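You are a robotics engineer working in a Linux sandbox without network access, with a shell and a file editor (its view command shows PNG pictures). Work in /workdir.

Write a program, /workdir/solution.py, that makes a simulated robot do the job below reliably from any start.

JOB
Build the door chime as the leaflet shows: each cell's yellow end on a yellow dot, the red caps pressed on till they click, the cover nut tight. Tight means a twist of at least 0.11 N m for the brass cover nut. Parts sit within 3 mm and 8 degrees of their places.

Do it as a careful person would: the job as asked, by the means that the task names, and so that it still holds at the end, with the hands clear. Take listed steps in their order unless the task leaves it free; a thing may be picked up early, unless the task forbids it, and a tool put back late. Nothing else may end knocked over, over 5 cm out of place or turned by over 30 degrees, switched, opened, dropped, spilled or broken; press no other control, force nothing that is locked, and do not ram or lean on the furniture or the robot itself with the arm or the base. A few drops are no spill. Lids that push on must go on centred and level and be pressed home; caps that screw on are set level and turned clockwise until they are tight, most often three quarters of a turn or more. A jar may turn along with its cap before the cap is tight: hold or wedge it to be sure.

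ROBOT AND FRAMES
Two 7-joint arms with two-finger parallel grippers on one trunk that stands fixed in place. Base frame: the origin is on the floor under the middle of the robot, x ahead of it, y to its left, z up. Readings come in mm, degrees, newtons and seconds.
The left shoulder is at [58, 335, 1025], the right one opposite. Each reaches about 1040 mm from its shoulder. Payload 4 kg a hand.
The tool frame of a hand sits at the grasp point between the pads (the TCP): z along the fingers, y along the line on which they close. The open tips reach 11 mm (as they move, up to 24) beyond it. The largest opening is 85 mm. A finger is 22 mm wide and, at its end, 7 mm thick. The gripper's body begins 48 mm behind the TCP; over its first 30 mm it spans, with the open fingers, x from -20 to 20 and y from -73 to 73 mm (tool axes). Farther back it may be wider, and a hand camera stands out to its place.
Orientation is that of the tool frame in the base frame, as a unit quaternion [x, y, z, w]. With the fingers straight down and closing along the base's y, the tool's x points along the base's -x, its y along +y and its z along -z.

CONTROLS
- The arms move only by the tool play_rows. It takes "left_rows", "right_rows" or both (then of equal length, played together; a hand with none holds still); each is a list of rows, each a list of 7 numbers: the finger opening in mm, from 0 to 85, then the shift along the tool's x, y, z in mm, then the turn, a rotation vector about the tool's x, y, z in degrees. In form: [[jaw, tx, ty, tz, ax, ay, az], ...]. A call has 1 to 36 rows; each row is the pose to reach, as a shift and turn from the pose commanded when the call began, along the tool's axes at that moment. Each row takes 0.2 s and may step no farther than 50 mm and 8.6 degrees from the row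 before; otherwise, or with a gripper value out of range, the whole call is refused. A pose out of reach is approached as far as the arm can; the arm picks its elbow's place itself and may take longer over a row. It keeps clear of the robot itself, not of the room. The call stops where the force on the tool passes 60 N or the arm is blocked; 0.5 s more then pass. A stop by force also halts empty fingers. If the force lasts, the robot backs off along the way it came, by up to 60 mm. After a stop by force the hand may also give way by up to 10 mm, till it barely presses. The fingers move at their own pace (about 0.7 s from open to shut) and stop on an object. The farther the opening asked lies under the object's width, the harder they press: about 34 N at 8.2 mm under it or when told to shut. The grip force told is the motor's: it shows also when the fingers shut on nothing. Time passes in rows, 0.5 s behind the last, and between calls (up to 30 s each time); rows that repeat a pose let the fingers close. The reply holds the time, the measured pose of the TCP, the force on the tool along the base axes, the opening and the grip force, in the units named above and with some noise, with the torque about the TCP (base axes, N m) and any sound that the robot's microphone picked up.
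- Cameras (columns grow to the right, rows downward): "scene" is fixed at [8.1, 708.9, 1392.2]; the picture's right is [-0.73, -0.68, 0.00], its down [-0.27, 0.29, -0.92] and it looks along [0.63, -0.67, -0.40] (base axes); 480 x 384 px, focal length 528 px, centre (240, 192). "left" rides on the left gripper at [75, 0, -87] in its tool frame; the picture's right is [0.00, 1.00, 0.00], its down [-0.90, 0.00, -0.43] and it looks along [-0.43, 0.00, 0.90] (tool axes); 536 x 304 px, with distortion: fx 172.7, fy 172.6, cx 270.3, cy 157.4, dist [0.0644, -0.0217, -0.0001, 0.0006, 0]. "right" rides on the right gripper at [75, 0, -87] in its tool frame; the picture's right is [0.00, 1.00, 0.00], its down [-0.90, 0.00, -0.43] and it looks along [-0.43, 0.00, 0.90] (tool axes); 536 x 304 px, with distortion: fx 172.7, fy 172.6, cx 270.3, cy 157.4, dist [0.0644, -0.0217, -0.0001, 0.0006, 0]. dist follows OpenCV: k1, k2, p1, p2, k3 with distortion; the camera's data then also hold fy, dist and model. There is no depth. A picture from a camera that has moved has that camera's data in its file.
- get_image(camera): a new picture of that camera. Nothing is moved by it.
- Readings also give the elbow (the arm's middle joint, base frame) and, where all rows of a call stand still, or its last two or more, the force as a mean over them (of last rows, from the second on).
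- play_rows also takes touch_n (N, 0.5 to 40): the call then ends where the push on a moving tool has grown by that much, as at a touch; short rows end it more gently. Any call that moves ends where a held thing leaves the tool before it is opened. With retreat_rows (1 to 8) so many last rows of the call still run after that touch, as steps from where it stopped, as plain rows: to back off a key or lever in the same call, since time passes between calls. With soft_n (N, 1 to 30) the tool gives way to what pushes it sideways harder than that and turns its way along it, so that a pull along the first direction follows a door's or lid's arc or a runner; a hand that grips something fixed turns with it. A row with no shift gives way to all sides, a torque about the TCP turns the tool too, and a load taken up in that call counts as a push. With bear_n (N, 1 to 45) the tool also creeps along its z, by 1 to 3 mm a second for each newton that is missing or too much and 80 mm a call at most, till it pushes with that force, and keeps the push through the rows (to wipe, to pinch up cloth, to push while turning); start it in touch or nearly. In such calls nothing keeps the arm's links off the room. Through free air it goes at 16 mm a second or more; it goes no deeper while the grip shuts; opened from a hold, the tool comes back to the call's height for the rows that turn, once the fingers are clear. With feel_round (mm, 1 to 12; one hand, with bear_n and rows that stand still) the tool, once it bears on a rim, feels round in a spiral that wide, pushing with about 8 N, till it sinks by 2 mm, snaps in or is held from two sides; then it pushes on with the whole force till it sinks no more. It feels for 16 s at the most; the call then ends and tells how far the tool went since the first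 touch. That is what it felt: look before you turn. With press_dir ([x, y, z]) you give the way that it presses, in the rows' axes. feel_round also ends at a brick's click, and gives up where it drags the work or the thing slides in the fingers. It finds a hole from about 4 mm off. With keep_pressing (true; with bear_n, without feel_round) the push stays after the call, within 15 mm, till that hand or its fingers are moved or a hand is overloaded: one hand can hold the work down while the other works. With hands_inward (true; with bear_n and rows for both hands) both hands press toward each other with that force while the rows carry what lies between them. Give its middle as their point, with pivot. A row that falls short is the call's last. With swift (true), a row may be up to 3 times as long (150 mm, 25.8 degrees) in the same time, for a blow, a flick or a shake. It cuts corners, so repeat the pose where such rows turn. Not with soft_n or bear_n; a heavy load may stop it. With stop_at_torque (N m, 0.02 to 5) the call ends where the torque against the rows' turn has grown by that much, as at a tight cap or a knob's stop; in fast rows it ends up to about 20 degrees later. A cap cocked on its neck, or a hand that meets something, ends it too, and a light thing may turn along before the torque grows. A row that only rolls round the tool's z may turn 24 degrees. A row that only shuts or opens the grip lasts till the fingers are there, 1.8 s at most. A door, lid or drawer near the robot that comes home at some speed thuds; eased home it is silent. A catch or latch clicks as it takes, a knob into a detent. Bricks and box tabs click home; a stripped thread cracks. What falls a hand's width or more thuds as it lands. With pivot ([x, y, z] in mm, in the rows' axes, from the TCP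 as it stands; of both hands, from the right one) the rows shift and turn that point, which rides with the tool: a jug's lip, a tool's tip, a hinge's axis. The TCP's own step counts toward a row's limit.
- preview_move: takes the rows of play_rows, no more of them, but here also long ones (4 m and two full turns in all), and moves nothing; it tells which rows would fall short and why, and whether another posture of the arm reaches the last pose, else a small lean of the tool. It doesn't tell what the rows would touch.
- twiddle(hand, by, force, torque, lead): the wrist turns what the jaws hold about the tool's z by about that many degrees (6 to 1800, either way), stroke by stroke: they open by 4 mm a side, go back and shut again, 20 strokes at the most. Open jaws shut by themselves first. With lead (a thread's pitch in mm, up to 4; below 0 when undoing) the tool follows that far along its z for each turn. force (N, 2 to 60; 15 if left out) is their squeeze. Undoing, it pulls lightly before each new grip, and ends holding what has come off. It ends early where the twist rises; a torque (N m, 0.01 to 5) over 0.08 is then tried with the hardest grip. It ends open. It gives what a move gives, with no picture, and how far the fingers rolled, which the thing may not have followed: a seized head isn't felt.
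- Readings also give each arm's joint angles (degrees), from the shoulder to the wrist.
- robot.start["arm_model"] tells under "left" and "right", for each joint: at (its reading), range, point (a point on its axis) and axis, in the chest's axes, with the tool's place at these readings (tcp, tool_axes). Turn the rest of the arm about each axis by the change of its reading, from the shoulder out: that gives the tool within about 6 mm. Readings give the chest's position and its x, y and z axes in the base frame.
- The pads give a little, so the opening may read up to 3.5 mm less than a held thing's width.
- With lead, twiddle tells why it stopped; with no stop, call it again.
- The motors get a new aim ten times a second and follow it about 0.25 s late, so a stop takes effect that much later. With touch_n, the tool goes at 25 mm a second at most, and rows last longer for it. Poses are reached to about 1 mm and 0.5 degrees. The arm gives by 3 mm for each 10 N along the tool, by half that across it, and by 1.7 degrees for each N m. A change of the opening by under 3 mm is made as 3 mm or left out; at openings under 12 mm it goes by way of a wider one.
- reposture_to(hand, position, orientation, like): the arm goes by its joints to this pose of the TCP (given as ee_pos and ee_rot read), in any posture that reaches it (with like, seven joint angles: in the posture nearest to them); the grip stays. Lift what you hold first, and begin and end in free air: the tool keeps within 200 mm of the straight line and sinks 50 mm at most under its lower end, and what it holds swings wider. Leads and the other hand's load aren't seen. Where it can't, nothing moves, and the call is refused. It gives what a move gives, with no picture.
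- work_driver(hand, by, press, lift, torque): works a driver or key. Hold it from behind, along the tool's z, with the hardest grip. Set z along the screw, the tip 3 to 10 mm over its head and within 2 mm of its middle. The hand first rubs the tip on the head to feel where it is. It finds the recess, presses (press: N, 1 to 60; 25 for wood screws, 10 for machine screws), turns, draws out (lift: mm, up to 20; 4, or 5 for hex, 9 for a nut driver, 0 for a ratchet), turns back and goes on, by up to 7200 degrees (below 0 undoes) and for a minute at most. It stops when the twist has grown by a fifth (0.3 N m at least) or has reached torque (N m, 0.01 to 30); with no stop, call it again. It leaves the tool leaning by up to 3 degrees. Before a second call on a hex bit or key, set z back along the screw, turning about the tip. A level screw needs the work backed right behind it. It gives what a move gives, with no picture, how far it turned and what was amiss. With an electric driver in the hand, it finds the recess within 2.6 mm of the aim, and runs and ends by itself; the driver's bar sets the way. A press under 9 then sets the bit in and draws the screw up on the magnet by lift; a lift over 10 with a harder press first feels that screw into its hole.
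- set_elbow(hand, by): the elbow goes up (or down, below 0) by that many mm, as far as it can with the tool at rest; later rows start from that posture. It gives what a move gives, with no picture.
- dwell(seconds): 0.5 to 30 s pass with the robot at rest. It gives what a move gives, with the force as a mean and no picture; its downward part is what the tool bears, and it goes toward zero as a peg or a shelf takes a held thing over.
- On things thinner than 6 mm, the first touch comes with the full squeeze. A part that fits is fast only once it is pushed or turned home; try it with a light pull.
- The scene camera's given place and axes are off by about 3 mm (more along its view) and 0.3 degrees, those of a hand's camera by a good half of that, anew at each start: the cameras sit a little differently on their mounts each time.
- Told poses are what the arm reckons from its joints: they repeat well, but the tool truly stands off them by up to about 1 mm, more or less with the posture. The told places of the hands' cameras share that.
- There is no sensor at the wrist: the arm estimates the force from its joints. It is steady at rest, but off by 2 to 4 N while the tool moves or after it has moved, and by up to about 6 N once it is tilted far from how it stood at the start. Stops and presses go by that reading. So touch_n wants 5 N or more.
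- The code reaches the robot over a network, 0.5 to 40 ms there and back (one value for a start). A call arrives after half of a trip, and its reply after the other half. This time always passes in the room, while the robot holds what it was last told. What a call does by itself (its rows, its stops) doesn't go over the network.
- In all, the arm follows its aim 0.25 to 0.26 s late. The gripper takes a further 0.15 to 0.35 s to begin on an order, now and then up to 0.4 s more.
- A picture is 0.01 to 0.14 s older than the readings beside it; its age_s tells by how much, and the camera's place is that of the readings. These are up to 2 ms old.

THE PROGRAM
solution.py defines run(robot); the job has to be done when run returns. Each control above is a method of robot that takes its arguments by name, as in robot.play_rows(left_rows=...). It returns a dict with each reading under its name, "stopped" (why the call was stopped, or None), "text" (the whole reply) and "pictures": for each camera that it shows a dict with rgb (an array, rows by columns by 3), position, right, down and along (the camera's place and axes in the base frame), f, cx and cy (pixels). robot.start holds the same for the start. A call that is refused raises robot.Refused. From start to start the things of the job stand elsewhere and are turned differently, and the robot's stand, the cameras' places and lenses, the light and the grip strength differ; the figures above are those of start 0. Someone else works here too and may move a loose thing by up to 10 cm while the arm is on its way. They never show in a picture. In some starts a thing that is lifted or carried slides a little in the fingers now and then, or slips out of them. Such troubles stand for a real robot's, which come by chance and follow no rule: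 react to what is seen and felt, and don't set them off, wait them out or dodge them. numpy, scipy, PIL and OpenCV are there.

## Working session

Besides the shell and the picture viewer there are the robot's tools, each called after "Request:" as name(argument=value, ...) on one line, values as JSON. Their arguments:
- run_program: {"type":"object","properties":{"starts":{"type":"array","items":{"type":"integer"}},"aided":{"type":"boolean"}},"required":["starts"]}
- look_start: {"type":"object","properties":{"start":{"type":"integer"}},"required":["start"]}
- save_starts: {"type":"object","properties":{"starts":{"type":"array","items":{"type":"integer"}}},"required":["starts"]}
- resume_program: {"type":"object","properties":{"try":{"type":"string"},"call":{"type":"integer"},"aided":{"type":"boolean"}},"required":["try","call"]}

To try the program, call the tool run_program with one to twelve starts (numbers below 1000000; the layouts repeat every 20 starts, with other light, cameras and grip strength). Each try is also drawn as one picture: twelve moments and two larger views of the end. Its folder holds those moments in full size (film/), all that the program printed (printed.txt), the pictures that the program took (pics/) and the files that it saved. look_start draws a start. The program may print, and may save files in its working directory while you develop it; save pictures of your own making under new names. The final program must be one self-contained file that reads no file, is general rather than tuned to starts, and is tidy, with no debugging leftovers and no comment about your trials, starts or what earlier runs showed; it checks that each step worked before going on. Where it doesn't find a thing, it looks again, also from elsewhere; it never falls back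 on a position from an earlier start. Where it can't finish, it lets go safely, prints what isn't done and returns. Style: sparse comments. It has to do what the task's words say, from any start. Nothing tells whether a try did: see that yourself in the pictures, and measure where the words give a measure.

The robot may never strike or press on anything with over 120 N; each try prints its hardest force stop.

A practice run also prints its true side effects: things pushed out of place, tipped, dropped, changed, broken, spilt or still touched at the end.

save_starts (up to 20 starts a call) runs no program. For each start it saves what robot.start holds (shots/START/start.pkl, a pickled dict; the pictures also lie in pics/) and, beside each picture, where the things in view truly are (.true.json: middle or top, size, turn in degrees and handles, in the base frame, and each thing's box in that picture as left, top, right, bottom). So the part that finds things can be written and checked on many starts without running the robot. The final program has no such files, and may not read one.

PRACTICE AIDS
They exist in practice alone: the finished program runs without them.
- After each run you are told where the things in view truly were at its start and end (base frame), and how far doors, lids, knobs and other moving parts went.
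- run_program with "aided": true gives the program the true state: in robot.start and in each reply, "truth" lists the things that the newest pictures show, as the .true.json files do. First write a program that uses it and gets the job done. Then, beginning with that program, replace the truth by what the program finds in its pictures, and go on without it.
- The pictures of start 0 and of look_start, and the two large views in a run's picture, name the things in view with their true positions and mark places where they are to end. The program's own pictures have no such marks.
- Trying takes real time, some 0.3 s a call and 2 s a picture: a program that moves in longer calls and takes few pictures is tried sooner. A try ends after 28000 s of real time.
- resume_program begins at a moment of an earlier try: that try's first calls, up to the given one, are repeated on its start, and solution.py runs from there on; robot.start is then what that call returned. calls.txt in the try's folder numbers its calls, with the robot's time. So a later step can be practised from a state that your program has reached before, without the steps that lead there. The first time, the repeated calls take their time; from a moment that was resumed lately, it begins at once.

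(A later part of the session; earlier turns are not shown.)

```bash
cd /workdir && cat src/b_parts.py src/c_hand.py
```

```text
# ---------------------------------------------------------------- the kit

PLATE_TOP, BED_TOP, COLLAR_TOP, PIN_TOP, STUD_TOP = 8.0, 11.0, 14.0, 36.0, 59.3
CRADLES = (-72.0, -44.0, -16.0, 12.0)
DOT_Y = 18.5
PINS = ((-56.0, 45.0), (56.0, 45.0), (-40.0, -45.0), (40.0, -45.0))
STUD_X = 58.0


@dataclass(eq=False)
class Part:
    name: str
    size: tuple          # length, width, height
    shape: list          # convex solids, each with the tint that shows its outline
    patch: tuple         # what is searched for: material, length, width, x, z, margin
    marks: tuple = ()    # materials that show at points on its top
    period: int = 360    # the turn after which it looks the same, 0 if round
    rests: tuple = (0,)  # heights at which it may lie
    tips: float = 1.5    # where the fingertips go, over its underside
    width: float = 14.0  # what the fingers then span
    grip_x: float = 0.0
    squeeze: float = 9.0                      # how far under its width the fingers are sent
    play: tuple = (2, 0.3, 0, 0, 0, 0)        # how it may be off in the fingers

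    @property
    def turns(self):
        return range(0, 360, 180 if self.period else 15)

    def grip(self, yaw, pitch):
        """A hand's pose, in the part's frame, as it holds the part."""
        tips = pose(self.grip_x, 0, self.tips + 11 * abs(np.sin(np.radians(pitch))), yaw)
        return tips @ twist([0, 0, 0, 0, -pitch, 0]) @ pose(z=tip_reach(self.width))


def holes(diameter, x, z, tint):
    return [(cylinder(diameter, z, z, side * x), tint) for side in (-1, 1)]


def tone_bar(name, length, x):
    return Part(name, (length, 20, 4), [(box(length, 20, 4, 4), "brass")] + holes(6.5, x, 4, "not brass"),
                ("brass", length, 20, 0, 4, 4), period=180, rests=(12, 0), tips=-1.5, width=20,
                play=(2, 0.5, 1, 1, 2, 1))


PLATE = Part("base", (230, 125, 8), [(rounded(230, 125, 0, PLATE_TOP, 1.5), "white")],
             ("white", 230, 125, 0, 6, 8), period=180)
CELL = Part("cell", (50, 14.5, 14.5), [(cylinder(14.5, -25, 25)[:, [2, 1, 0]] + [0, 0, 7.25], "cell")],
            ("green", 34, 14, -8, 7.25, 6), (("brass", [(15, 0, 14), (20, 0, 14)]),),
            rests=(5, 0), tips=3.5, width=14.5)
CLAMP = Part("clamp", (158, 14, 9), [(box(158, 14, 0, 9), "blue")],
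             ("blue", 158, 14, 0, 5, 6), period=180, rests=(12, 0), tips=1.5, play=(2, 0.5, 0.3, 0.3, 1, 1))
COIL = Part("coil", (40, 28, 30), [(box(39.5, 27.5, 0, 30), "shade"), (box(33.5, 25, 12, 28.5), "red")],
            ("orange", 28, 28, 0, 22, 12), period=180, tips=17, width=26)
GROMMET = Part("grommet", (14, 14, 10), [(cylinder(13, 0.5, 9.5), "dark")],
               ("dark", 14, 14, 0, 5, 7), period=0, squeeze=5)
LONG_BAR = tone_bar("long bar", 190, 56)
SHORT_BAR = tone_bar("short bar", 156, 40)
CAP = Part("cap", (14, 14, 12), [(np.vstack([cylinder(13, 0, 11), cylinder(11, 12, 12)]), "red")],
           ("red", 14, 14, 0, 6, 8), period=0)
COVER = Part("cover", (230, 125, 51),
             [(rounded(95.5, 24, 36, 51, 2.5, -26), "light")]
             + [(box(3.75, 25.75, 39, 39, 12 * i - 89.5, y), "dark") for i in range(16) for y in (-39, 39)],
             ("white", 95, 24, -26, 48, 10),
             (("brown", [(x, y, 39) for x in (40, 75, 105) for y in (-18, 18)]),
              ("brown", [(-100, y, 39) for y in (-18, 0, 18)])), tips=41, width=24, grip_x=-5,
             play=(2, 0.5, 1, 1, 2, 1))
NUT = Part("nut", (22, 22, 14), [(cylinder(22.3, 14, 14), "brass"), (cylinder(6, 14, 14), "not brass")],
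           ("brass", 22, 22, 0, 14, 6), period=0, tips=4, width=22)


def solids_of(part, T, margin=2.0):
    length, width, height = part.size
    return apply(T, box(length + 2 * margin, width + 2 * margin, 0, height + margin))


# ---------------------------------------------------------------- finding things

def patch_scores(like, seen, length, width, margin, pitch):
    """How well a rectangle along the map's rows is filled, and its surroundings are not."""
    def mean(l, w, x=0.0, y=0.0):
        size = (int(l / pitch) | 1, int(w / pitch) | 1)
        value = (cv2.blur(like, size) + 0.03) / (cv2.blur(seen, size) + 0.06)
        return np.roll(value, (-round(y / pitch), -round(x / pitch)), (0, 1))

    end = min(0.7 * width, length / 3)
    inner = [mean(0.7 * length, 0.7 * width)]
    if length > 1.5 * width:
        inner += [mean(end, 0.7 * width, s * (length - end - 4) / 2) for s in (-1, 1)]
    outer = [mean(6, width, s * (length / 2 + margin + 3)) for s in (-1, 1)]
    outer += [mean(length, 6, 0, s * (width / 2 + margin + 3)) for s in (-1, 1)]
    whole = mean(length + 2, width + 2)
    return 0.6 * (np.min(inner, axis=0) - np.max(outer, axis=0)) + 0.4 * whole


def candidates(view, part, centre, radius):
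    """For each place around centre where the part's patch shows, the rough poses it may have."""
    material, length, width, x, z, margin = part.patch
    pitch = 2.0 if width < 50 else 4.0
    n = int((radius + length / 2 + 20) / pitch)
    X, Y = np.meshgrid(*[np.arange(-n, n + 1) * pitch] * 2)
    colour, seen = view.colours_at(np.dstack([X, Y, np.full_like(X, z)]) + centre)
    maps = np.dstack([likeness(colour, material) * seen, seen]).astype(np.float32)
    best, turn = np.zeros(X.shape, np.float32), np.zeros(X.shape)
    for yaw in np.arange(0, 180, max(3, 500 // length)) if length > width else [0]:
        M = cv2.getRotationMatrix2D((n, n), float(yaw), 1)
        turned = cv2.warpAffine(maps, M, X.shape)
        score = patch_scores(*cv2.split(turned), length, width, margin, pitch)
        score = cv2.warpAffine(score, M, X.shape, flags=cv2.WARP_INVERSE_MAP)
        turn[score > best] = yaw
        best = np.maximum(best, score)
    best[np.hypot(X, Y) > radius] = 0
    found = []
    while best.max() > 0.45 and len(found) < 8:
        k = np.unravel_index(best.argmax(), best.shape)
        flips = range(0, part.period or 1, 180 if length > width else 20)
        found.append([pose(*centre + [X[k], Y[k], 0], turn[k] + flip) @ pose(-x) for flip in flips])
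        best[np.hypot(X - X[k], Y - Y[k]) < max(width, 0.3 * length)] = 0
    return found


def share(view, material, points):
    """How much the points that are in sight look like the material; 0.5 if none is."""
    colour, seen = view.colours_at(np.asarray(points)[None])
    return float(likeness(colour, material)[seen].mean()) if seen.any() else 0.5


def lying(views, part, T, reach=6, rise=0.0):
    spread = [6, 6, rise, 0, 0, 6 if part.period else 0]
    if part is COVER:
        T, reach = Fit(views, part.shape[:1], T, spread, 2 * reach).pose, 2
    return Fit(views, part.shape, T, spread, reach)


def sightings(view, part, centre, radius):
    """The fits of this part that the view shows lying around centre, a point on the bench."""
    fits = []
    for poses in candidates(view, part, centre + [0, 0, part.rests[0]], radius):
        tried = [lying([view], part, T, 4) for T in poses
                 if all(share(view, material, apply(T, points)) > 0.4 for material, points in part.marks)]
        fits += sorted((fit for fit in tried if fit.score > 0.35), key=lambda fit: fit.score)[-1:]
    return fits


def fit_mount(views, T):
    """The camera's offset on its mount and the plate's pose that agree best with all views."""
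    spread = np.array([2.5, 2.5, 2.5, 0.2, 0.2, 0.2, 5, 5, 0.1, 0.1, 0.1, 3, 0.3])
    x = np.zeros(13)

    def placed(x):
        for view in views:
            view.place(x[:6])
        return T @ twist(x[6:12])

    def misses(x):
        at = placed(x)
        return np.concatenate([((view.project(apply(at, points)) - seen) * normals).sum(1) + x[12]
                               for view, (points, normals, seen, _) in zip(views, edges)])

    for span in (8, 6, 4, 2, 1.5, 1.5):
        edges = [find_edges(view, PLATE.shape, placed(x), span) for view in views]
        x, _ = solve(misses, np.concatenate([e[3] for e in edges]), x, np.zeros(13), spread, max(0.5, span - 1))
    at = placed(x)
    return x[:6], pose(*at[:3, 3], yaw_of(at))


# ---------------------------------------------------------------- the arms

FLIP = np.diag([-1.0, 1.0, -1.0, 1.0])
REACH, WRIST = 722.0, 310.0


def raised(T, by):
    return pose(z=by) @ T


def envelope(gap):
    """Points on the outside of a hand: fingers, knuckles, body, wrist and camera."""
    g, t = gap / 2, tip_reach(gap)
    parts = [box(l, 2 * w, z, z) for l in (0, 22) for w, z in ((g, -t), (g + 7, -t), (g + 12, 12 - t))]
    parts += [box(30, 2 * g + 64, 42 - t, 42 - t), box(40, g + 104, 50, 75)]
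    parts += [cylinder(90, z, z)[::4] for z in range(90, 300, 40)]
    parts += [box(40, w, 70, 115, -78) for w in (0, 124)]
    return np.vstack(parts)


class Hand:
    """One arm. Its poses are the TCP's, with z up the fingers and x away from the camera."""

    def __init__(self, robot, side):
        self.robot, self.side = robot, side
        self.sign = 1 if side == "left" else -1
        self.shoulder = np.array(robot.start["chest position"]) + [58, 335 * self.sign, 0]
        self.read(robot.start)
        self.aim, self.jaw = self.at, 85.0
        self.mount, self.wood, self.chime = np.zeros(6), None, None

    def read(self, reply):
        tool = np.eye(4)
        tool[:3, :3] = Rotation.from_quat(reply[self.side + "_ee_rot"]).as_matrix()
        tool[:3, 3] = reply[self.side + "_ee_pos"]
        self.at = tool @ FLIP
        self.gap = reply[self.side + "_opening"]
        self.squeeze = reply[self.side + "_grasp_force"]
        self.force = np.array(reply[self.side + "_ft_force"])
        self.elbow = np.array(reply[self.side + "_elbow"])
        self.text = reply["text"]

    def look(self):
        reply = self.robot.get_image(camera=self.side)
        view = View(reply["pictures"][self.side], self.mount, self.at @ FLIP, self.gap, self.wood)
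        if self.wood is None:
            self.wood = view.wood
        keep(self, reply, view)  #D
        return view

    def slack(self, H):
        return REACH - np.linalg.norm(apply(H, [0, 0, WRIST]) - self.shoulder)

    def bearing(self, H):
        return np.degrees(np.arctan2(H[1, 3] - self.shoulder[1], H[0, 3] - self.shoulder[0]))

    def roll(self, H):
        """How far the last joint stands from its outer stop; it goes from about -10 to 335."""
        return wrap(self.sign * (yaw_of(H) - self.bearing(H)) - 160) + 160

    def strain(self, H):
        """A cost for a pose: beyond reach, across the trunk, near the last joint's stops."""
        roll = self.roll(H)
        return (2 * max(0, -self.slack(raised(H, 25))) + max(0, -self.sign * H[1, 3] - 130)
                + 0.5 * max(0, 10 - roll, roll - 320) + 8 * max(0, -5 - roll, roll - 330)
                + abs(self.coordinates(H)[6]) / 30)

    def facing(self, H, yaw=0.0):
        """An upright pose at H's place, as near to this yaw as the last joint likes."""
        H = pose(*H[:3, 3], yaw)
        return H @ pose(yaw=self.sign * (np.clip(self.roll(H), 20, 320) - self.roll(H)))

    def leaned(self, H):
        """H, leaning outwards about the TCP as little as brings it within reach."""
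        b = np.radians(self.bearing(H))
        axis = H[:3, :3].T @ [np.sin(b), -np.cos(b), 0]
        for angle in np.arange(0, 25, 0.5):
            leaning = H @ twist(np.r_[0, 0, 0, axis * angle])
            if self.slack(leaning) >= 0:
                break
        return leaning

    def coordinates(self, H):
        yaw = self.bearing(H) + self.sign * self.roll(H)
        return np.r_[H[:3, 3], untwist(inv(pose(*H[:3, 3], yaw)) @ H)[3:], yaw]

    def move(self, *goals, jaw=None, step=45.0, rest=0, **options):
        """Goes through the poses and stays for rest rows. Returns why it stopped, or None."""
        self.jaw = self.jaw if jaw is None else float(jaw)
        points = [self.coordinates(self.aim)]
        for goal in goals or [self.aim]:
            a, b = points[-1], self.coordinates(goal)
            far, turn = np.linalg.norm((b - a)[:3]), np.linalg.norm((b - a)[3:6]) + abs(b[6] - a[6])
            if far > 0.02 or turn > 0.02 or len(points) == 1:
                points += list(np.linspace(a, b, 1 + int(np.ceil(max(far / step, turn / 8, 1))))[1:])
        points += points[-1:] * rest
        while len(points) > 1:
            count = sum(np.cumprod([abs(p[6] - points[0][6]) < 170 for p in points[1:37]]))
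            way = [pose(*p[:3], p[6]) @ twist(np.r_[0, 0, 0, p[3:6]]) for p in points[1:count + 1]]
            rows = [[self.jaw, *map(float, untwist(FLIP @ inv(self.aim) @ H @ FLIP))] for H in way]
            reply = self.robot.play_rows(**{self.side + "_rows": rows}, **options)
            self.read(reply)
            miss = untwist(inv(way[-1]) @ self.at)
            trace(self, way[-1], reply, options)  #D
            if reply["stopped"]:
                self.aim = self.at
                return reply["stopped"]
            if np.linalg.norm(self.force) > 10:
                self.aim = way[-1]
            else:
                self.aim = self.at if np.abs(miss).max() > 2.5 else way[-1] @ twist(miss / 2)
            points = [self.coordinates(self.aim)] + points[count + 1:]
        return None

    def splay(self):
        """How far the elbow stands out of the upright plane through shoulder and wrist."""
        x, y, _ = apply(self.at, [0, 0, WRIST]) - self.shoulder
        return self.sign * (self.elbow - self.shoulder) @ [-y, x, 0] / np.hypot(x, y)

    def raise_elbow(self):
        """Keeps the elbow away from the walls."""
        if abs(self.splay()) > 35:
            reply = self.robot.set_elbow(hand=self.side, by=60)
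            self.read(reply)
            self.aim = self.at
            trace(self, self.aim, reply, "ELBOW")  #D

    def set_jaw(self, jaw):
        self.move(jaw=jaw, rest=2)

    def rise(self, by, **options):
        return self.move(self.leaned(raised(self.aim, by)), **options)
```

```bash
cd /workdir && cat src/d_job.py src/z_debug.py build.sh
```

```text
# ---------------------------------------------------------------- the job

TRANSIT, LANE = 68.0, 45.0
# Places in the chime's frame, and the hand's pitch, from which the bench is looked over.
OVERVIEWS = {"left": [(-170, -10, 130, 0), (-340, -10, 130, 0), (-420, 130, 170, 25), (-260, 90, 160, 20)],
             "right": [(0, -20, 130, 0), (170, -10, 130, 0), (290, -10, 130, 0), (280, 130, 180, 25),
                       (190, 130, 180, 25)]}
FIXTURES = [(pose(), (230, 125, PLATE_TOP)), (pose(STUD_X), (10, 10, STUD_TOP)),
            (pose(-30, 27.5), (100, 3, 20)), (pose(-30, -27.5), (100, 3, 20))]
KIT = {COVER: 1, LONG_BAR: 1, SHORT_BAR: 1, CLAMP: 1, COIL: 1, CELL: 4, CAP: 4, GROMMET: 4, NUT: 1}


class Failure(Exception):
    pass


def distances(points, T, size):
    p = apply(inv(T), points) - [0, 0, size[2] / 2]
    return np.linalg.norm(np.maximum(np.abs(p) - np.divide(size, 2), 0), axis=-1)


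class Job:
    def __init__(self, robot):
        self.robot = robot
        self.left, self.right = Hand(robot, "left"), Hand(robot, "right")
        self.active = self.chime = self.sides = None
        self.leaflets = []
        self.needed = dict(KIT)
        self.loose = {part: [] for part in KIT}
        self.built = []

    # ------------------------------------------------------------ getting about

    def park(self, hand):
        y = 400 if hand is self.left else -330
        if self.chime is not None:
            y = self.chime[1, 3] + (430 if hand is self.left else -310)
        goal = hand.facing(pose(310, y, hand.shoulder[2] + 100), 0 if hand is self.left else -60)
        if hand.chime is None:
            hand.raise_elbow()
            hand.move(goal)
        else:
            self.travel(hand, goal, height=120)

    def use(self, hand):
        if self.active not in (None, hand):
            self.park(self.active)
        self.active = hand

    def travel(self, hand, goal, below=24.0, height=TRANSIT, lane=LANE, jaw=None, rest=1):
        """Goes to goal above everything on the bench, keeping in front of the leaflet."""
        hand.raise_elbow()
        C = hand.chime
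        ends = []
        for H in (hand.aim, goal):
            u, v, w = apply(inv(C), H[:3, 3])
            lifted = raised(H, max(0, height + below - w))
            ends.append([lifted, pose(*C[:3, 1] * min(0, lane - v)) @ lifted])
        turn = abs(hand.coordinates(goal)[6] - hand.coordinates(hand.aim)[6])
        if apart(hand.aim, goal) < 40 and turn < 20:
            way = [raised(H, max(hand.aim[2, 3], goal[2, 3]) - H[2, 3]) for H in (hand.aim, goal)]
        else:
            way = ends[0] + ends[1][::-1]
        return hand.move(*map(hand.leaned, way + [goal]), jaw=jaw, rest=rest)

    def obstacles(self, ignore=None):
        boxes = [(self.chime @ T, size) for T, size in FIXTURES]
        boxes += [(self.chime @ seat, part.size) for part, seat in self.built]
        boxes += [(T, part.size) for part in KIT for T in self.likely(part) if T is not ignore]
        return boxes

    def crowding(self, poses, gap, ignore):
        """A cost for each pose of a hand that comes near other things."""
        points = np.array([apply(H, envelope(gap)) for H in poses])
        cost = np.zeros(len(poses))
        for T, (length, width, height) in self.obstacles(ignore):
            if apart(T, poses[0]) < 250:
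                cost += 40 * np.maximum(3 - distances(points, T, (length, width, height - 3)).min(1), 0)
        for leaflet in self.leaflets:
            cost += 8 * np.maximum(16 - distances(points, *leaflet).min(1), 0)
        return cost

    # ------------------------------------------------------------ finding the way round

    def find_chime(self):
        hand = self.right
        hand.raise_elbow()
        for x, y in ((400, -70), (480, -70), (400, -220), (400, 80)):
            hand.move(hand.facing(pose(x, y, hand.shoulder[2] + 90)), jaw=85, rest=1)
            view = hand.look()
            for z in hand.shoulder[2] - np.array([120, 150, 90, 180]):
                for rough, in candidates(view, PLATE, np.array([x + 80, y, z]), 280):
                    fit = lying([view], PLATE, rough, 8, 30)
                    fit = lying([view], PLATE, fit.pose, 4, 10)
                    if fit.score > 0.7 and fit.support > 60:
                        return fit.pose @ pose(yaw=180 * (np.sin(np.radians(yaw_of(fit.pose))) > 0))
        raise Failure("the chime's base was not found")

    def calibrate(self, hand):
        """Feels the base's height, then fits camera mount and base to views from four sides."""
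        self.use(hand)
        hand.chime = self.chime
        bed = hand.facing(self.chime @ pose(-30, 0, BED_TOP + 24))
        self.travel(hand, raised(bed, 20), jaw=0)
        self.touch(hand, raised(bed, -20), slack=35)
        C = raised(self.chime, hand.at[2, 3] - bed[2, 3])
        views = []
        for k in range(4):
            H = hand.facing(C @ pose(-30 * hand.sign, 0, 100)) @ pose(yaw=hand.sign * 90 * k)
            hand.move(*([] if k else [raised(hand.aim, 60)]), hand.leaned(H), jaw=85, rest=2)
            views.append(hand.look())
        hand.mount, hand.chime = fit_mount(views, C)
        log("mount", hand.side, hand.mount, untwist(hand.chime), [lying([v], PLATE, hand.chime, 2).score for v in views])  #D
        return views

    def touch(self, hand, goal, slack=1e9, force=7, step=10):
        """Moves towards goal until the hand meets something within slack of it."""
        for _ in range(3):
            stopped = hand.move(goal, step=step, touch_n=force)
            if not stopped or np.linalg.norm(hand.at[:3, 3] - goal[:3, 3]) < slack:
                break
        return stopped

    def read_dots(self, views):
        """Turns the chime's frame so that the dots lie in the cradles, and tells each one's side."""
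        def yellow(C):
            return np.array([[np.mean([share(view, "brass", apply(C, cylinder(5, BED_TOP, BED_TOP, x, y)))
                                       for view in views]) for y in (-DOT_Y, DOT_Y)] for x in CRADLES])

        turn = max(pose(), pose(yaw=180), key=lambda T: np.ptp(yellow(self.right.chime @ T), axis=1).sum())
        self.chime = self.right.chime = self.right.chime @ turn
        log("dots", yellow(self.chime).tolist())  #D
        return np.where(yellow(self.chime).argmax(1), 1, -1)

    def overviews(self, hand, shift=0):
        self.use(hand)
        views = []
        for u, v, w, pitch in OVERVIEWS[hand.side]:
            H = hand.facing(hand.chime @ pose(u + shift, v, w)) @ twist([0, 0, 0, 0, -pitch, 0])
            self.travel(hand, H, jaw=85, lane=130 if hand.aim[2, 3] > H[2, 3] - 55 else LANE, rest=2)
            views.append(hand.look())
        return views

    def find_leaflets(self, views):
        """Leaning boxes for the leaflets, from the white along their feet."""
        us, vs = np.arange(-640, 320, 4), np.arange(80, 170, 2)
        grid = apply(self.chime, np.dstack([*np.meshgrid(us, vs), np.zeros((len(vs), len(us)))]))
        white, count = 0, 1e-6
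        for view in views:
            colour, seen = view.colours_at(grid)
            seen &= np.linalg.norm(grid - view.eye, axis=2) < 400
            white, count = white + likeness(colour, "white") * seen, count + seen
        white = white / count > 0.4
        foot = int(np.argmax(white[:, us > -300].sum(1) > 50))
        runs = ndimage.label(ndimage.binary_closing(white[max(foot - 4, 0):foot + 5].any(0), np.ones(5)))[0]
        for run, in ndimage.find_objects(runs):
            u0, u1 = us[run][0] - 2, us[run][-1] + 2
            if u1 - u0 > 60:
                T = self.chime @ pose((u0 + u1) / 2, vs[foot] - 3) @ twist([0, 0, 0, -23, 0, 0])
                self.leaflets.append((T @ pose(0, 100, -100), (u1 - u0, 200, 400)))
                log("leaflet", u0, u1, vs[foot])  #D

    def likely(self, part):
        return self.loose[part][:self.needed[part]]

    def spot(self, view, part, centre, radius):
        """Sightings of loose parts of this kind: those on the bench and on no other known thing."""
        solids = [apply(T, box(length, 0, 100, height, 0, -width / 2)) for T, (length, width, height) in self.leaflets]
        solids += [solids_of(PLATE, self.chime)] + [solids_of(p, self.chime @ T) for p, T in self.built]
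        solids += [solids_of(p, T) for p in KIT if p.size[0] > part.size[0] for T in self.likely(p)]
        free = view.without(solids)
        fits = []
        for fit in sightings(view, part, np.r_[centre[:2], self.chime[2, 3]], radius):
            middle = apply(fit.pose, [[[0, 0, part.size[2] / 2]]])
            ring = apply(fit.pose, cylinder(part.size[0] + 24, 0, 0))
            if free.colours_at(middle)[1].all() and (part.period or share(free, "wood", ring) > 0.5):
                fits.append(fit)
        return fits

    def take_stock(self, views, parts):
        for part in parts:
            heaps = []
            for view in views:
                for fit in self.spot(view, part, apply(view.tool, [-30, 0, 0]), 240):
                    heap = next((h for h in heaps if apart(h[0].pose, fit.pose) < 12), [])
                    if not heap:
                        heaps.append(heap)
                    heap.append(fit)
            heaps.sort(key=lambda heap: -sum(fit.score ** 2 for fit in heap))
            self.loose[part] = [max(heap, key=lambda fit: fit.support * fit.score).pose for heap in heaps]
            log("stock", part.name, [(np.round(h[0].pose[:2, 3]).tolist(), [round(f.score, 1) for f in h]) for h in heaps])  #D

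    def prepare(self):
        self.park(self.left)
        self.chime = self.find_chime()
        self.active = self.right
        self.sides = self.read_dots(self.calibrate(self.right))
        views = self.overviews(self.right)
        self.calibrate(self.left)
        views += self.overviews(self.left)
        self.find_leaflets(views)
        self.take_stock(views, KIT)

    def search(self, part, shift):
        hands = sorted((self.left, self.right), key=lambda hand: hand is not self.active)
        for hand in hands:
            self.take_stock(self.overviews(hand, shift), [part])
            if self.loose[part]:
                break

    # ------------------------------------------------------------ taking a part

    def plan(self, hand, part, T, seat):
        """The best grip for taking the part from T to its seat, and what it costs."""
        options = []
        for pitch in (0, 4, 8, 13, -4, -8):
            grips = [part.grip(yaw, pitch) for yaw in part.turns]
            taking = [T @ G for G in grips]
            placing = np.array([hand.strain(self.chime @ seat @ G) for G in grips])
            cost = (self.crowding(taking, part.width + 10, T) + [hand.strain(H) for H in taking]
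                    + (placing if part.period == 360 else placing.min()) + 2.5 * abs(pitch))
            options.append((cost.min() + 4 * (hand is not self.active), grips[cost.argmin()]))
            if cost.min() < 2.5 * abs(pitch) + 10:
                break
        return min(options, key=lambda option: option[0])

    def fetch(self, part, seat):
        """Takes one loose part of this kind. Returns the hand, and its pose in the part's frame."""
        searches = 0
        for _ in range(12):
            if not self.loose[part]:
                if searches == 3:
                    break
                self.search(part, (0, 60, -60)[searches])
                searches += 1
                continue
            cost, G, hand, T = min(((*self.plan(hand, part, T, seat), hand, T) for T in self.likely(part)
                                    for hand in (self.left, self.right)), key=lambda option: option[0])
            log("plan", part.name, hand.side, cost, (inv(self.chime) @ T)[:3, 3], untwist(G))  #D
            TAG[0] = "hover " + part.name  #D
            self.use(hand)
            self.travel(hand, raised(T @ G, part.size[2] - part.tips + 22), jaw=part.width + 10, rest=2)
            view = hand.look()
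            now = self.identify(view, part, T)
            self.loose[part] = [P for P in self.loose[part] if P is not T]
            if now is None:
                continue
            if apart(now, T) < 8 and abs(wrap(yaw_of(now) - yaw_of(T))) < 10:
                G = self.grasp(hand, part, now, G)
                if G is not None:
                    return hand, G
            self.loose[part].insert(0, now)
        raise Failure(f"no {part.name} could be found and picked up")

    def identify(self, view, part, T):
        """The part that was last seen at T, as it lies now."""
        others = [P for P in self.likely(part) if P is not T]
        for radius in (20, 130):
            fits = [fit for fit in self.spot(view, part, T[:3, 3], radius)
                    if all(apart(fit.pose, P) > 10 for P in others)]
            if fits:
                now = max(fits, key=lambda fit: fit.score - apart(fit.pose, T) / 500).pose
                log("seen", untwist(inv(T) @ now), [f.score for f in fits])  #D
                if part.period != 360:
                    turn = wrap(yaw_of(now) - yaw_of(T), part.period) if part.period else 0
                    now = pose(*now[:3, 3], yaw_of(T) + turn)
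                return now
        log("not seen")  #D
        return None

    def grasp(self, hand, part, T, G):
        goal = hand.leaned(T @ G)
        hand.move(hand.leaned(raised(goal, part.size[2] - part.tips + 4)))
        self.touch(hand, goal)
        hand.set_jaw(part.width - part.squeeze)
        if not self.holds(hand, part):
            hand.set_jaw(part.width + 10)
            hand.rise(part.size[2] + 20)
            return None
        G = inv(T) @ hand.at
        if not part.period:
            G = pose(yaw=-yaw_of(G)) @ G
        G = pose(yaw=wrap(-yaw_of(G), 180)) @ G
        G[1, 3] = 0
        hand.rise(12, step=6)
        return G

    def holds(self, hand, part):
        return hand.squeeze > 2 and -5 < hand.gap - part.width < 3

    # ------------------------------------------------------------ putting it in

    def track(self, hand, view, carried=()):
        """Follows the base, which stands loose on the bench. Tells whether it was seen well."""
        solids = [solids_of(part, hand.chime @ T) for part, T in self.built] + list(carried)
        fit = Fit([view.without(solids)], PLATE.shape, hand.chime, [3, 3, 0, 0, 0, 1.5], 7)
        log("chime", untwist(inv(hand.chime) @ fit.pose)[[0, 1, 5]], fit.score, fit.support, fit.sigma[[0, 1, 5]], fit.swell)  #D
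        if fit.score < 0.6 or fit.sigma[:2].max() > 0.3:
            return False
        shift = inv(hand.chime) @ fit.pose
        for owner in (self, self.left, self.right):
            owner.chime = owner.chime @ shift
        return True

    def lookout(self, hand, H, below=24.0):
        """A pose turned like H from which the camera sees the base's rim from within."""
        local = inv(hand.chime) @ H
        turn = np.radians(yaw_of(local))
        local[:3, 3] = 0, 40 * np.sin(turn), max(100, TRANSIT + below)
        return hand.chime @ local

    def sight(self, hand, part, seat, G):
        """Looks at the base and at the held part. Returns the grip as it is now."""
        below = max(24, G[2, 3])
        self.travel(hand, self.lookout(hand, hand.chime @ seat @ G, below), below, lane=10 if part is COVER else LANE, rest=2)
        TAG[0] = "offer " + part.name  #D
        view = hand.look()
        T = hand.at @ inv(G)
        fit = Fit([view], part.shape, T, part.play, 4)
        log("held", untwist(inv(T) @ fit.pose), fit.score, fit.support, fit.sigma)  #D
        self.track(hand, view, [solids_of(part, fit.pose)])
        return inv(fit.pose) @ hand.at

    def approach(self, hand, goal, entry):
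        """Comes down in short steps, each of which corrects the last one's error."""
        over = raised(goal, entry + 9)
        hand.move(raised(over, max(0, hand.aim[2, 3] - over[2, 3])), over)
        for height in (6, 3.5, 1.5):
            hand.move(raised(goal, entry + height), step=3, rest=1)

    def turned(self, hand, part, seat, G):
        """Of the ways round in which the part fits its seat, the easiest for the hand."""
        yaws = (0,) if part.period == 360 else (0, 180) if part.period else (90, 75, 105, 60, 120, -90)
        return min((seat @ pose(yaw=yaw) for yaw in yaws), key=lambda S: hand.strain(hand.chime @ S @ G))


def run(robot):
    Job(robot).build()


import pickle, time, sys
np.set_printoptions(precision=2, suppress=True, linewidth=220)
_t0 = time.time(); _n = [0, 0]; TAG = ['']; _f = open('log.txt', 'w')
def log(*a):
    print(f"[{time.time() - _t0:4.0f} c{_n[1]}]", *[round(float(x), 2) if isinstance(x, (float, np.floating)) else x for x in a], file=_f); _f.flush()
def keep(hand, reply, view):
    _n[0] += 1; _n[1] += 1
    d = dict(picture=reply["pictures"][hand.side], mount=hand.mount, tool=view.tool, gap=view.gap, wood=hand.wood, side=hand.side, chime=hand.chime, tag=TAG[0], truth=reply.get('truth'))
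    d['picture'] = dict(d['picture']); d['picture']['rgb'] = cv2.imencode('.png', np.ascontiguousarray(d['picture']['rgb']))[1].tobytes()
    pickle.dump(d, open(f"v{_n[0]:03d}.pkl", "wb")); view.n = _n[0]
    log(f"  view {_n[0]} {hand.side} {TAG[0]}")
def trace(hand, goal, reply, options):
    _n[1] += 1
    C = hand.chime if hand.chime is not None else np.eye(4)
    sound = [l for l in reply["text"].split("\n") if ':' not in l or not l.startswith(('time', 'left', 'right', 'chest', 'head pan', 'stops so far'))]
    log(f"    {hand.side[0]} at", (inv(C) @ hand.at)[:3, 3], f"yaw {yaw_of(hand.at):.0f} tilt {tilt_of(hand.at):.1f} err", C[:3, :3].T @ (hand.at[:3, 3] - goal[:3, 3]), "F", C[:3, :3].T @ hand.force, "gap", hand.gap, hand.squeeze,
        f"j7 {reply[hand.side + '_joint angles'][6]:.0f} spl {hand.splay():.0f}", options or '', ' | '.join(s[:200].replace('the force on the tool changed by as much as was asked; the commanded pose now lies on the row\'s line, as far along as the tool got', 'TOUCH') for s in sound))
#!/bin/bash
# ./build.sh [final] [extra.py]
cd /workdir
if [ "$1" = final ]; then cat src/a_*.py src/b_*.py src/c_*.py src/d_*.py | grep -v '#D$' > solution.py
else cat src/a_*.py src/b_*.py src/c_*.py src/d_*.py src/z_debug.py $1 > solution.py; fi
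python3 -m py_compile solution.py && wc -l solution.py
```

```bash
cd /workdir && sed -n '/def sight/,$p' src_008/d_job.py; cat x2.py; cat t6.py t9.py t10.py; ls runs
```

```text
def full(reply): return ' | '.join(l for l in reply["text"].split("\n") if not l.startswith(('left', 'chest', 'head', 'right_ee', 'right_ft')))
def run(robot):
    job = Job(robot); job.prepare()
    hand = job.right; job.use(hand)
    job.travel(hand, job.lookout(hand, hand.facing(hand.chime)), rest=2); job.track(hand, hand.look())
    seat = pose(0, 0, PLATE_TOP)
    hand, G = job.fetch(COVER, seat)
    H = hand.chime @ pose(0, -150, 70) @ G
    job.travel(hand, H, G[2, 3], lane=10, rest=2); TAG[0] = "side"; v = hand.look()
    keepC = hand.chime, job.left.chime, job.chime
    job.track(hand, v, [solids_of(COVER, hand.at @ inv(G))])
    hand.chime, job.left.chime, job.chime = keepC
    G = job.sight(hand, COVER, seat, G)
    goal = hand.chime @ seat @ G
    job.approach(hand, goal, 17)
    hand.move(raised(goal, -3), step=2, touch_n=12)
    log("COVER", hand.chime[:3, :3].T @ (hand.at[:3, 3] - goal[:3, 3]))
    hand.set_jaw(30); hand.rise(25); TAG[0] = "placed cover"; v = hand.look()
    fit = Fit([v], COVER.shape, hand.chime @ seat, [2, 2, 1, 1, 1, 1], 3); log("cover", untwist(inv(hand.chime @ seat) @ fit.pose), fit.score)
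    job.built.append((COVER, seat)); job.needed[COVER] = 0
    seat = pose(STUD_X, 0, 47)
    hand, G = job.fetch(NUT, seat)
    seat = seat @ pose(yaw=30)
    job.travel(hand, raised(hand.chime @ seat @ G, 25), rest=2); TAG[0] = "offer nut"; v = hand.look()
    fit = Fit([v], COVER.shape, hand.chime @ pose(z=8), [2, 2, 1, 1, 1, 1], 3); log("cover", untwist(inv(hand.chime @ pose(z=8)) @ fit.pose), fit.score)
    T = hand.at @ inv(G); fit = Fit([v], NUT.shape, T, NUT.play, 4); log("held", untwist(inv(T) @ fit.pose), fit.score); G = inv(fit.pose) @ hand.at
    goal = hand.chime @ seat @ G
    job.approach(hand, goal, 12.3)
    hand.move(goal, step=2, touch_n=8)
    log("NUT", hand.chime[:3, :3].T @ (hand.at[:3, 3] - goal[:3, 3]))
    for k in range(7):
        reply = robot.twiddle(hand=hand.side, by=540, force=15, torque=0.16, lead=1.0)
        hand.read(reply); hand.aim, hand.jaw = hand.at, hand.gap
        trace(hand, goal, reply, None); log("TW", reply["stopped"], full(reply))
        back = hand.at
        hand.move(raised(goal, 25), jaw=34, rest=2); TAG[0] = "nut on"; v = hand.look()
        fit = Fit([v], COVER.shape, hand.chime @ pose(z=8), [3, 3, 1, 1, 1, 2], 4); log("cover", untwist(inv(hand.chime @ pose(z=8)) @ fit.pose), fit.score)
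        if fit.score > .7:
            D = untwist(inv(hand.chime @ pose(z=8)) @ fit.pose); hand.chime = hand.chime @ pose(D[0], D[1], 0, D[5]); goal = hand.chime @ seat @ pose(z=G[2, 3])
        hand.set_jaw(0)
        hand.move(raised(goal, 8), step=2, touch_n=6)
        top = apply(inv(hand.chime), hand.at[:3, 3])[2] - 24
        log("NUT TOP", top)
        hand.rise(8); hand.set_jaw(32); hand.move(raised(goal, top - 61), step=6)
        if k and abs(top - last) < .25 and 'rolled: 540' not in reply["text"]: break
        last = top
    hand.rise(30); hand.look()
import glob,pickle,time,sys
for f in sorted(glob.glob('src/[abcd]_*.py')): exec(compile(open(f).read(),f,'exec'))
from tile import tile
np.set_printoptions(precision=2,suppress=True,linewidth=200)
def log(*a): print(*a)
def load(run,n,mount=None):
    d=pickle.load(open(glob.glob(f'runs/{run}*')[0]+f'/v{n:03d}.pkl','rb')); p=d['picture']; p['rgb']=cv2.imdecode(np.frombuffer(p['rgb'],np.uint8),1)
    v=View(p,d['mount'] if mount is None else mount,d['tool'],d['gap'],d['wood']); v.d=d; v.n=n; v.C=d['chime']; return v
def draw(v,items=(),sc=2,reach=1.5,mask=True):
    im=cv2.resize(v.rgb[...,::-1].astype(np.uint8),None,fx=sc,fy=sc,interpolation=cv2.INTER_CUBIC)
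    if mask:
        cs,_=cv2.findContours(cv2.resize(v.clear,None,fx=sc,fy=sc,interpolation=cv2.INTER_NEAREST),cv2.RETR_LIST,cv2.CHAIN_APPROX_NONE); cv2.drawContours(im,cs,-1,(255,0,255),1)
    for shape,T in items:
        p,n,ed,w=find_edges(v,shape,T,reach); uv=v.project(apply(T,p))
        for a,b,k in zip(uv,ed,w):
            ok=np.linalg.norm(a-b)<.7 and k>.2
            cv2.circle(im,tuple(np.round((a+.5)*sc-.5).astype(int)),1 if sc>2 else 0,(0,255,0) if ok else (0,0,255),-1)
    return np.ascontiguousarray(im[::-1,::-1])
if __name__=='__main__':
    run=sys.argv[1]; sc=float(sys.argv[2]); cols=int(sys.argv[3]); ns=[int(a) for a in sys.argv[4:]]
    cv2.imwrite('mine/o.png',tile([draw(load(run,n),sc=sc,mask=False) for n in ns],cols,1,ns))
from t6 import *
def crop(v,items,P,sc=4,w=60,h=45):
    im=draw(v,items,sc)[::-1,::-1]; u,r=((v.project(P)+.5)*sc).astype(int); u=np.clip(u,w*sc,im.shape[1]-w*sc); r=np.clip(r,h*sc,im.shape[0]-h*sc)
    return np.ascontiguousarray(im[r-h*sc:r+h*sc,u-w*sc:u+w*sc][::-1,::-1])
if __name__=='__main__':
  ims=[]
  for run,n,part,c in [('007_start14',17,CELL,(626,150)),('007_start14',15,CELL,(626,150)),('007_start6',17,CELL,(460,250)),('007_start14',9,COVER,(783,-325)),('007_start14',7,COVER,(783,-325)),('007_start14',9,COIL,(660,-245)),('007_start14',8,COIL,(660,-245)),('007_start6',9,COIL,(520,-225)),('007_start14',9,NUT,(660,-380)),('007_start14',8,NUT,(660,-380)),('007_start6',6,NUT,(332,-52)),('007_start6',2,NUT,(332,-52))]:
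    v=load(run,n); cs=candidates(v,part,np.r_[c,905.+part.rests[0]],100 if part is CELL else 40); items=[]
    for T in cs:
        f=lying([v],part,T,4); m=[round(share(v,a,apply(T,p)),2) for a,p in part.marks]
        print(run,n,part.name,T[:2,3],round(yaw_of(T)),m,'->',f.pose[:2,3],round(yaw_of(f.pose)),round(f.score,2))
        if all(x>.4 for x in m): items.append((part.shape,f.pose))
    P=np.r_[c,915.]; ims.append(crop(v,items,P,w=58))
    l=v.rgb.copy(); v.rgb=np.dstack([likeness(v.colour,part.patch[0])*255]*3); ims.append(crop(v,[],P,w=58))
  cv2.imwrite('mine/o.png',tile(ims,6,0.7))
from t9 import *
x=np.load('mine/e5b.npy')
def old(k):
    c=pickle.load(open(f'runs/004_start5/r{k}.pkl','rb')); T=np.eye(4); T[:3,:3]=c['R']; T[:3,3]=c['tcp']; return View(c,x[:6],T,85)
TINTS['shade']=(0,-1,0)
def dims(name,views,make,p0,T,spread):
    p=np.array(p0,float); n=len(p)
    T=Fit(views,make(*p),T,spread).pose
    def cost(p):
        f=Fit(views,make(*p),T,spread,2); r=[]
        for v in views:
            P,N,S,W=find_edges(v,make(*p),f.pose,1.5); d=((v.project(apply(f.pose,P))-S)*N).sum(1); r.append(np.c_[np.log1p((d/.4)**2)*W,W])
        r=np.vstack(r); return r[:,0].sum()/r[:,1].sum(),f
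    c,f=cost(p)
    for st in (1,.5,.25):
        for rep in range(2):
            for i in range(n):
                for s in (st,-st):
                    while True:
                        q=p.copy(); q[i]+=s; c2,f2=cost(q)
                        if c2<c-1e-3: p,c,f=q,c2,f2
                        else: break
    print(name,p,round(c,2),'pose',f.pose[:3,3],round(yaw_of(f.pose),2),'score',round(f.score,2),'swell',round(f.swell,2))
    for v in views:
        g=Fit([v],make(*p),f.pose,spread,3); print('    ',untwist(inv(f.pose)@g.pose),round(g.score,2))
    return make(*p),f.pose
if __name__=='__main__':
    S=[3,3,0,0,0,3];S0=[3,3,0,0,0,0]; ims=[]
    V=[old(k) for k in (28,31,33,30)]
    r=dims('nut',V,lambda d,h,b:[(cylinder(d,h,h),'brass'),(cylinder(b,h,h),'not brass')],[22,14,6.4],pose(504,-432,905),S0); ims+=[crop(v,[r],r[1][:3,3]+[0,0,10],8,30,25) for v in V]
    V=[old(k) for k in (29,30,34,38,39,32,26,31)]
    r=dims('coil',V,lambda l,w,h,a,b,c:[(box(l,w,0,h),'shade'),(box(a,b,c,c),'red')],[40,28,30,33.5,25,29],pose(515,-272,905,-77),S); ims+=[crop(v,[r],r[1][:3,3]+[0,0,15],5,48,40) for v in V]
    V=[old(k) for k in (26,28,29,30,38,39,40)]
    r=dims('long',V,lambda l,w,h,b,z,z0:[(box(l,w,z0,4),'brass')]+[(cylinder(b,z,z,s*h),'not brass') for s in(-1,1)],[190,20,56,6,3,1],pose(452,-333,917,-85),[3,3,2,0,0,3]);ims+=[crop(v,[r],apply(r[1],[-60,0,0]),5,48,40) for v in V[3:]]
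    cv2.imwrite('mine/o.png',tile(ims,4))
002_start1
003_start0
004_start5
005_start5
006_start14
006_start6
007_start14
007_start6
008_start3
008_start5
009_start1
009_start2
009_start4
009_start8
010_start13
010_start16
010_start4
```

```bash
cd /workdir && ls src_008; sed -n '/def grasp/,$p' src_008/*d_job*; cat x1.py; cat tile.py
```

```text
a_vision.py
b_parts.py
c_hand.py
d_job.py
z_debug.py
    def grasp(self, hand, part, T, G):
        goal = hand.leaned(T @ G)
        hand.move(hand.leaned(raised(goal, part.size[2] - part.tips + 4)))
        if part.period == 0:
            self.touch(hand, raised(goal, -part.tips - 4), slack=12)
            log("bench", hand.at[2, 3] - goal[2, 3] + part.tips)  #D
            T = raised(T, hand.at[2, 3] - goal[2, 3] + part.tips)
            hand.move(hand.leaned(T @ G))
        else:
            self.touch(hand, goal)
        TAG[0] = "open " + part.name  #D
        view = hand.look()  #D
        fit = lying([view], part, T, 4)  #D
        log("open", untwist(inv(T) @ fit.pose), fit.score, fit.sigma)  #D
        hand.set_jaw(max(0, part.width - 9))
        if hand.gap < part.width - 5 or hand.gap > part.width + 3:
            hand.set_jaw(part.width + 10)
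            hand.rise(part.size[2] + 20)
            return None
        TAG[0] = "gripped " + part.name  #D
        view = hand.look()
        if part.period == 0:
            T, G = T @ pose(yaw=yaw_of(G)), pose(yaw=-yaw_of(G)) @ G
        fit = lying([view], part, T, 4)
        log("gripped", untwist(inv(T) @ fit.pose), fit.score, fit.sigma, "G", untwist(inv(fit.pose) @ hand.at))  #D
        G = inv(fit.pose) @ hand.at
        hand.rise(12, step=6)
        return G

    # ------------------------------------------------------------ putting it in

    def refit_chime(self, hand, view, carried=()):
        solids = [solids_of(part, hand.chime @ T) for part, T in self.built] + list(carried)
        fit = Fit([view.without(solids)], PLATE.shape, hand.chime, [0.7, 0.7, 0.5, 0, 0, 0.2], 2.5)
        log("chime", untwist(inv(hand.chime) @ fit.pose), fit.score, fit.support, fit.sigma)  #D
        return fit.pose if fit.score > 0.5 else hand.chime

    def offer(self, hand, part, seat, G, height):
        """Carries the part to this height over its seat. Returns the hand's pose for seating it."""
        if part.period != 360:
            seats = [seat @ pose(yaw=yaw) for yaw in part.turns]
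            seat = seats[self.awkwardness(hand, [self.chime @ S @ G for S in seats], part.width + 4).argmin()]
        below = max(24, G[2, 3])
        self.travel(hand, raised(hand.chime @ seat @ G, height), below, lane=10 if part is COVER else LANE, rest=2)
        TAG[0] = "offer " + part.name  #D
        view = hand.look()
        T = hand.at @ inv(G)
        spread = [2, 0.5, 2, 1, 3, 1] if part.period else [2, 0.5, 0, 0, 0, 0]
        fit = Fit([view], part.shape, T, spread, 4)
        log("held", untwist(inv(T) @ fit.pose), fit.score, fit.support, fit.sigma)  #D
        C = self.refit_chime(hand, view, [solids_of(part, fit.pose)])
        if part.period:
            G = inv(fit.pose) @ hand.at
        return C @ seat @ G

    def install(self, part, seat, entry, drop=0.0):
        hand, G = self.fetch(part, seat)
        goal = self.offer(hand, part, seat, G, entry + 9)
        hand.move(raised(goal, entry + 5), step=3, rest=1)
        hand.move(raised(goal, entry + 2.5), step=3, rest=1)
        log("over", untwist(inv(goal) @ hand.at))  #D
        self.touch(hand, raised(goal, drop or -3), step=4)
        log("down", untwist(inv(goal) @ hand.at))  #D
        if hand.at[2, 3] - goal[2, 3] > drop + 1.5:
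            TAG[0] = "stuck " + part.name  #D
            hand.look()  #D
            hand.move(rest=2, bear_n=12, feel_round=3)
            log("felt", untwist(inv(goal) @ hand.at))  #D
        hand.set_jaw(part.width + 4)
        hand.rise(part.size[2] + 10)
        TAG[0] = "placed " + part.name  #D
        view = hand.look()
        T = goal @ inv(G)
        fit = lying([view], part, T, 4)
        log("placed", part.name, untwist(inv(T) @ fit.pose), fit.score)  #D
        self.needed[part] -= 1
        self.built.append((part, seat))
        return hand

    def press(self, hand, x, y, z, force):
        self.use(hand)
        goal = hand.facing(hand.chime @ pose(x, y, z + 24))
        self.travel(hand, raised(goal, 12), jaw=0)
        self.touch(hand, raised(goal, -3), slack=14)
        hand.move(rest=8, bear_n=force)
        log("pressed", hand.at[2, 3] - goal[2, 3])  #D
        hand.rise(15)

    def build(self):
        self.prepare()
        for x, side in zip(CRADLES, self.sides):
            self.install(CELL, pose(x, 0, BED_TOP, 90 * side), 9)
        self.install(CLAMP, pose(-30, 0, 26), 9.5)
        self.install(COIL, pose(90, 0, PLATE_TOP, 90), 8)
        for x, y in PINS:
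            self.install(GROMMET, pose(x, y, COLLAR_TOP), 22)
        self.install(LONG_BAR, pose(0, 45, 24), 12, 3)
        self.install(SHORT_BAR, pose(0, -45, 24), 12, 3)
        for x, y in PINS:
            self.install(CAP, pose(x, y, 28), 8)
        for x, y in PINS:
            self.press(self.right, x, y, 40, 40)
        self.install(COVER, pose(0, 0, PLATE_TOP), 16)
        hand, G = self.fetch(NUT, pose(STUD_X, 0, 47))
        goal = self.offer(hand, NUT, pose(STUD_X, 0, 47), G, 20)
        hand.move(raised(goal, 15), step=3, rest=1)
        self.touch(hand, goal, step=3)
        for _ in range(2):
            reply = self.robot.twiddle(hand=hand.side, by=1080, force=15, torque=0.15, lead=1.0)
            hand.read(reply)
            hand.aim, hand.jaw = hand.at, hand.gap
            trace(hand, goal, reply, None)  #D
            log(reply["text"][-600:])  #D
        hand.rise(30)
        hand.look()
        self.park(hand)


def run(robot):
    Job(robot).build()

def probe(job, part, seat, entry, offsets, depth=3.0, force=7):
    hand, G = job.fetch(part, seat)
    seat = job.turned(hand, part, seat, G)
    for k, (du, dv) in enumerate(offsets):
        if k % 3 == 0:
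            G = job.sight(hand, part, seat, G)
        aim = hand.chime @ seat @ G
        goal = hand.chime @ pose(du, dv) @ seat @ G
        job.approach(hand, goal, entry)
        e0 = hand.chime[:3, :3].T @ (hand.at[:3, 3] - aim[:3, 3])
        hand.move(raised(goal, entry - depth - 1.5), step=2, touch_n=force)
        e = hand.chime[:3, :3].T @ (hand.at[:3, 3] - aim[:3, 3])
        log("PROBE", part.name, (du, dv), "before", e0[:2], "after", e[:2], "in by %.1f" % (entry - e[2]), "F", hand.chime[:3, :3].T @ hand.force, hand.gap, hand.squeeze)
        hand.move(raised(hand.aim, 9), step=3)
    G = job.sight(hand, part, seat, G)
    return hand, seat, G

def run(robot):
    job = Job(robot); job.prepare()
    cross = [(0, 0)] + [p for d in (0.7, 1.4, 2.1) for p in ((d, 0), (-d, 0), (0, d), (0, -d))]
    def finish(hand, part, seat, G, entry, force, deep):
        goal = hand.chime @ seat @ G
        job.approach(hand, goal, entry)
        for f in force:
            hand.move(raised(goal, -deep), step=2, touch_n=f)
            log("PUSH", part.name, f, hand.chime[:3, :3].T @ (hand.at[:3, 3] - goal[:3, 3]))
        hand.set_jaw(part.width + 4); hand.rise(25)
        job.needed[part] -= 1; job.built.append((part, seat))
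    for k in range(2):
        hand, seat, G = probe(job, CELL, pose(CRADLES[k], 0, BED_TOP, 90 * job.sides[k]), 9, cross[:1])
        finish(hand, CELL, seat, G, 9, (7, 15, 30), 15)
    hand, seat, G = probe(job, GROMMET, pose(*PINS[1], 14), 22, cross)
    finish(hand, GROMMET, seat, G, 22, (7, 12), 3)
    hand, seat, G = probe(job, CAP, pose(*PINS[3], 28), 8, cross)
    finish(hand, CAP, seat, G, 8, (7, 15), 0)
    hand, seat, G = probe(job, NUT, pose(STUD_X, 0, 47), 12.3, cross[:1] + cross[5:] + [(3, 0), (0, 3)])
    goal = hand.chime @ seat @ G
    job.approach(hand, goal, 12.3)
    hand.move(goal, step=2, touch_n=7)
    log("NUT", hand.chime[:3, :3].T @ (hand.at[:3, 3] - goal[:3, 3]))
    for _ in range(2):
        reply = robot.twiddle(hand=hand.side, by=720, force=15, torque=0.15, lead=1.0)
        hand.read(reply); hand.aim, hand.jaw = hand.at, hand.gap
        trace(hand, goal, reply, None)
    hand.rise(30); hand.look()
import sys, cv2, numpy as np
def tile(ims, cols, scale=1, labels=None):
    h=max(i.shape[0] for i in ims); w=max(i.shape[1] for i in ims)
    rows=(len(ims)+cols-1)//cols
    out=np.zeros((rows*h,cols*w,3),np.uint8)
    for k,i in enumerate(ims):
        i=i.copy()
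        if labels: cv2.putText(i,str(labels[k]),(4,16),0,0.55,(0,255,255),2)
        r,c=divmod(k,cols); out[r*h:r*h+i.shape[0],c*w:c*w+i.shape[1]]=i
    if scale!=1: out=cv2.resize(out,None,fx=scale,fy=scale,interpolation=cv2.INTER_CUBIC if scale>1 else cv2.INTER_AREA)
    return out
```

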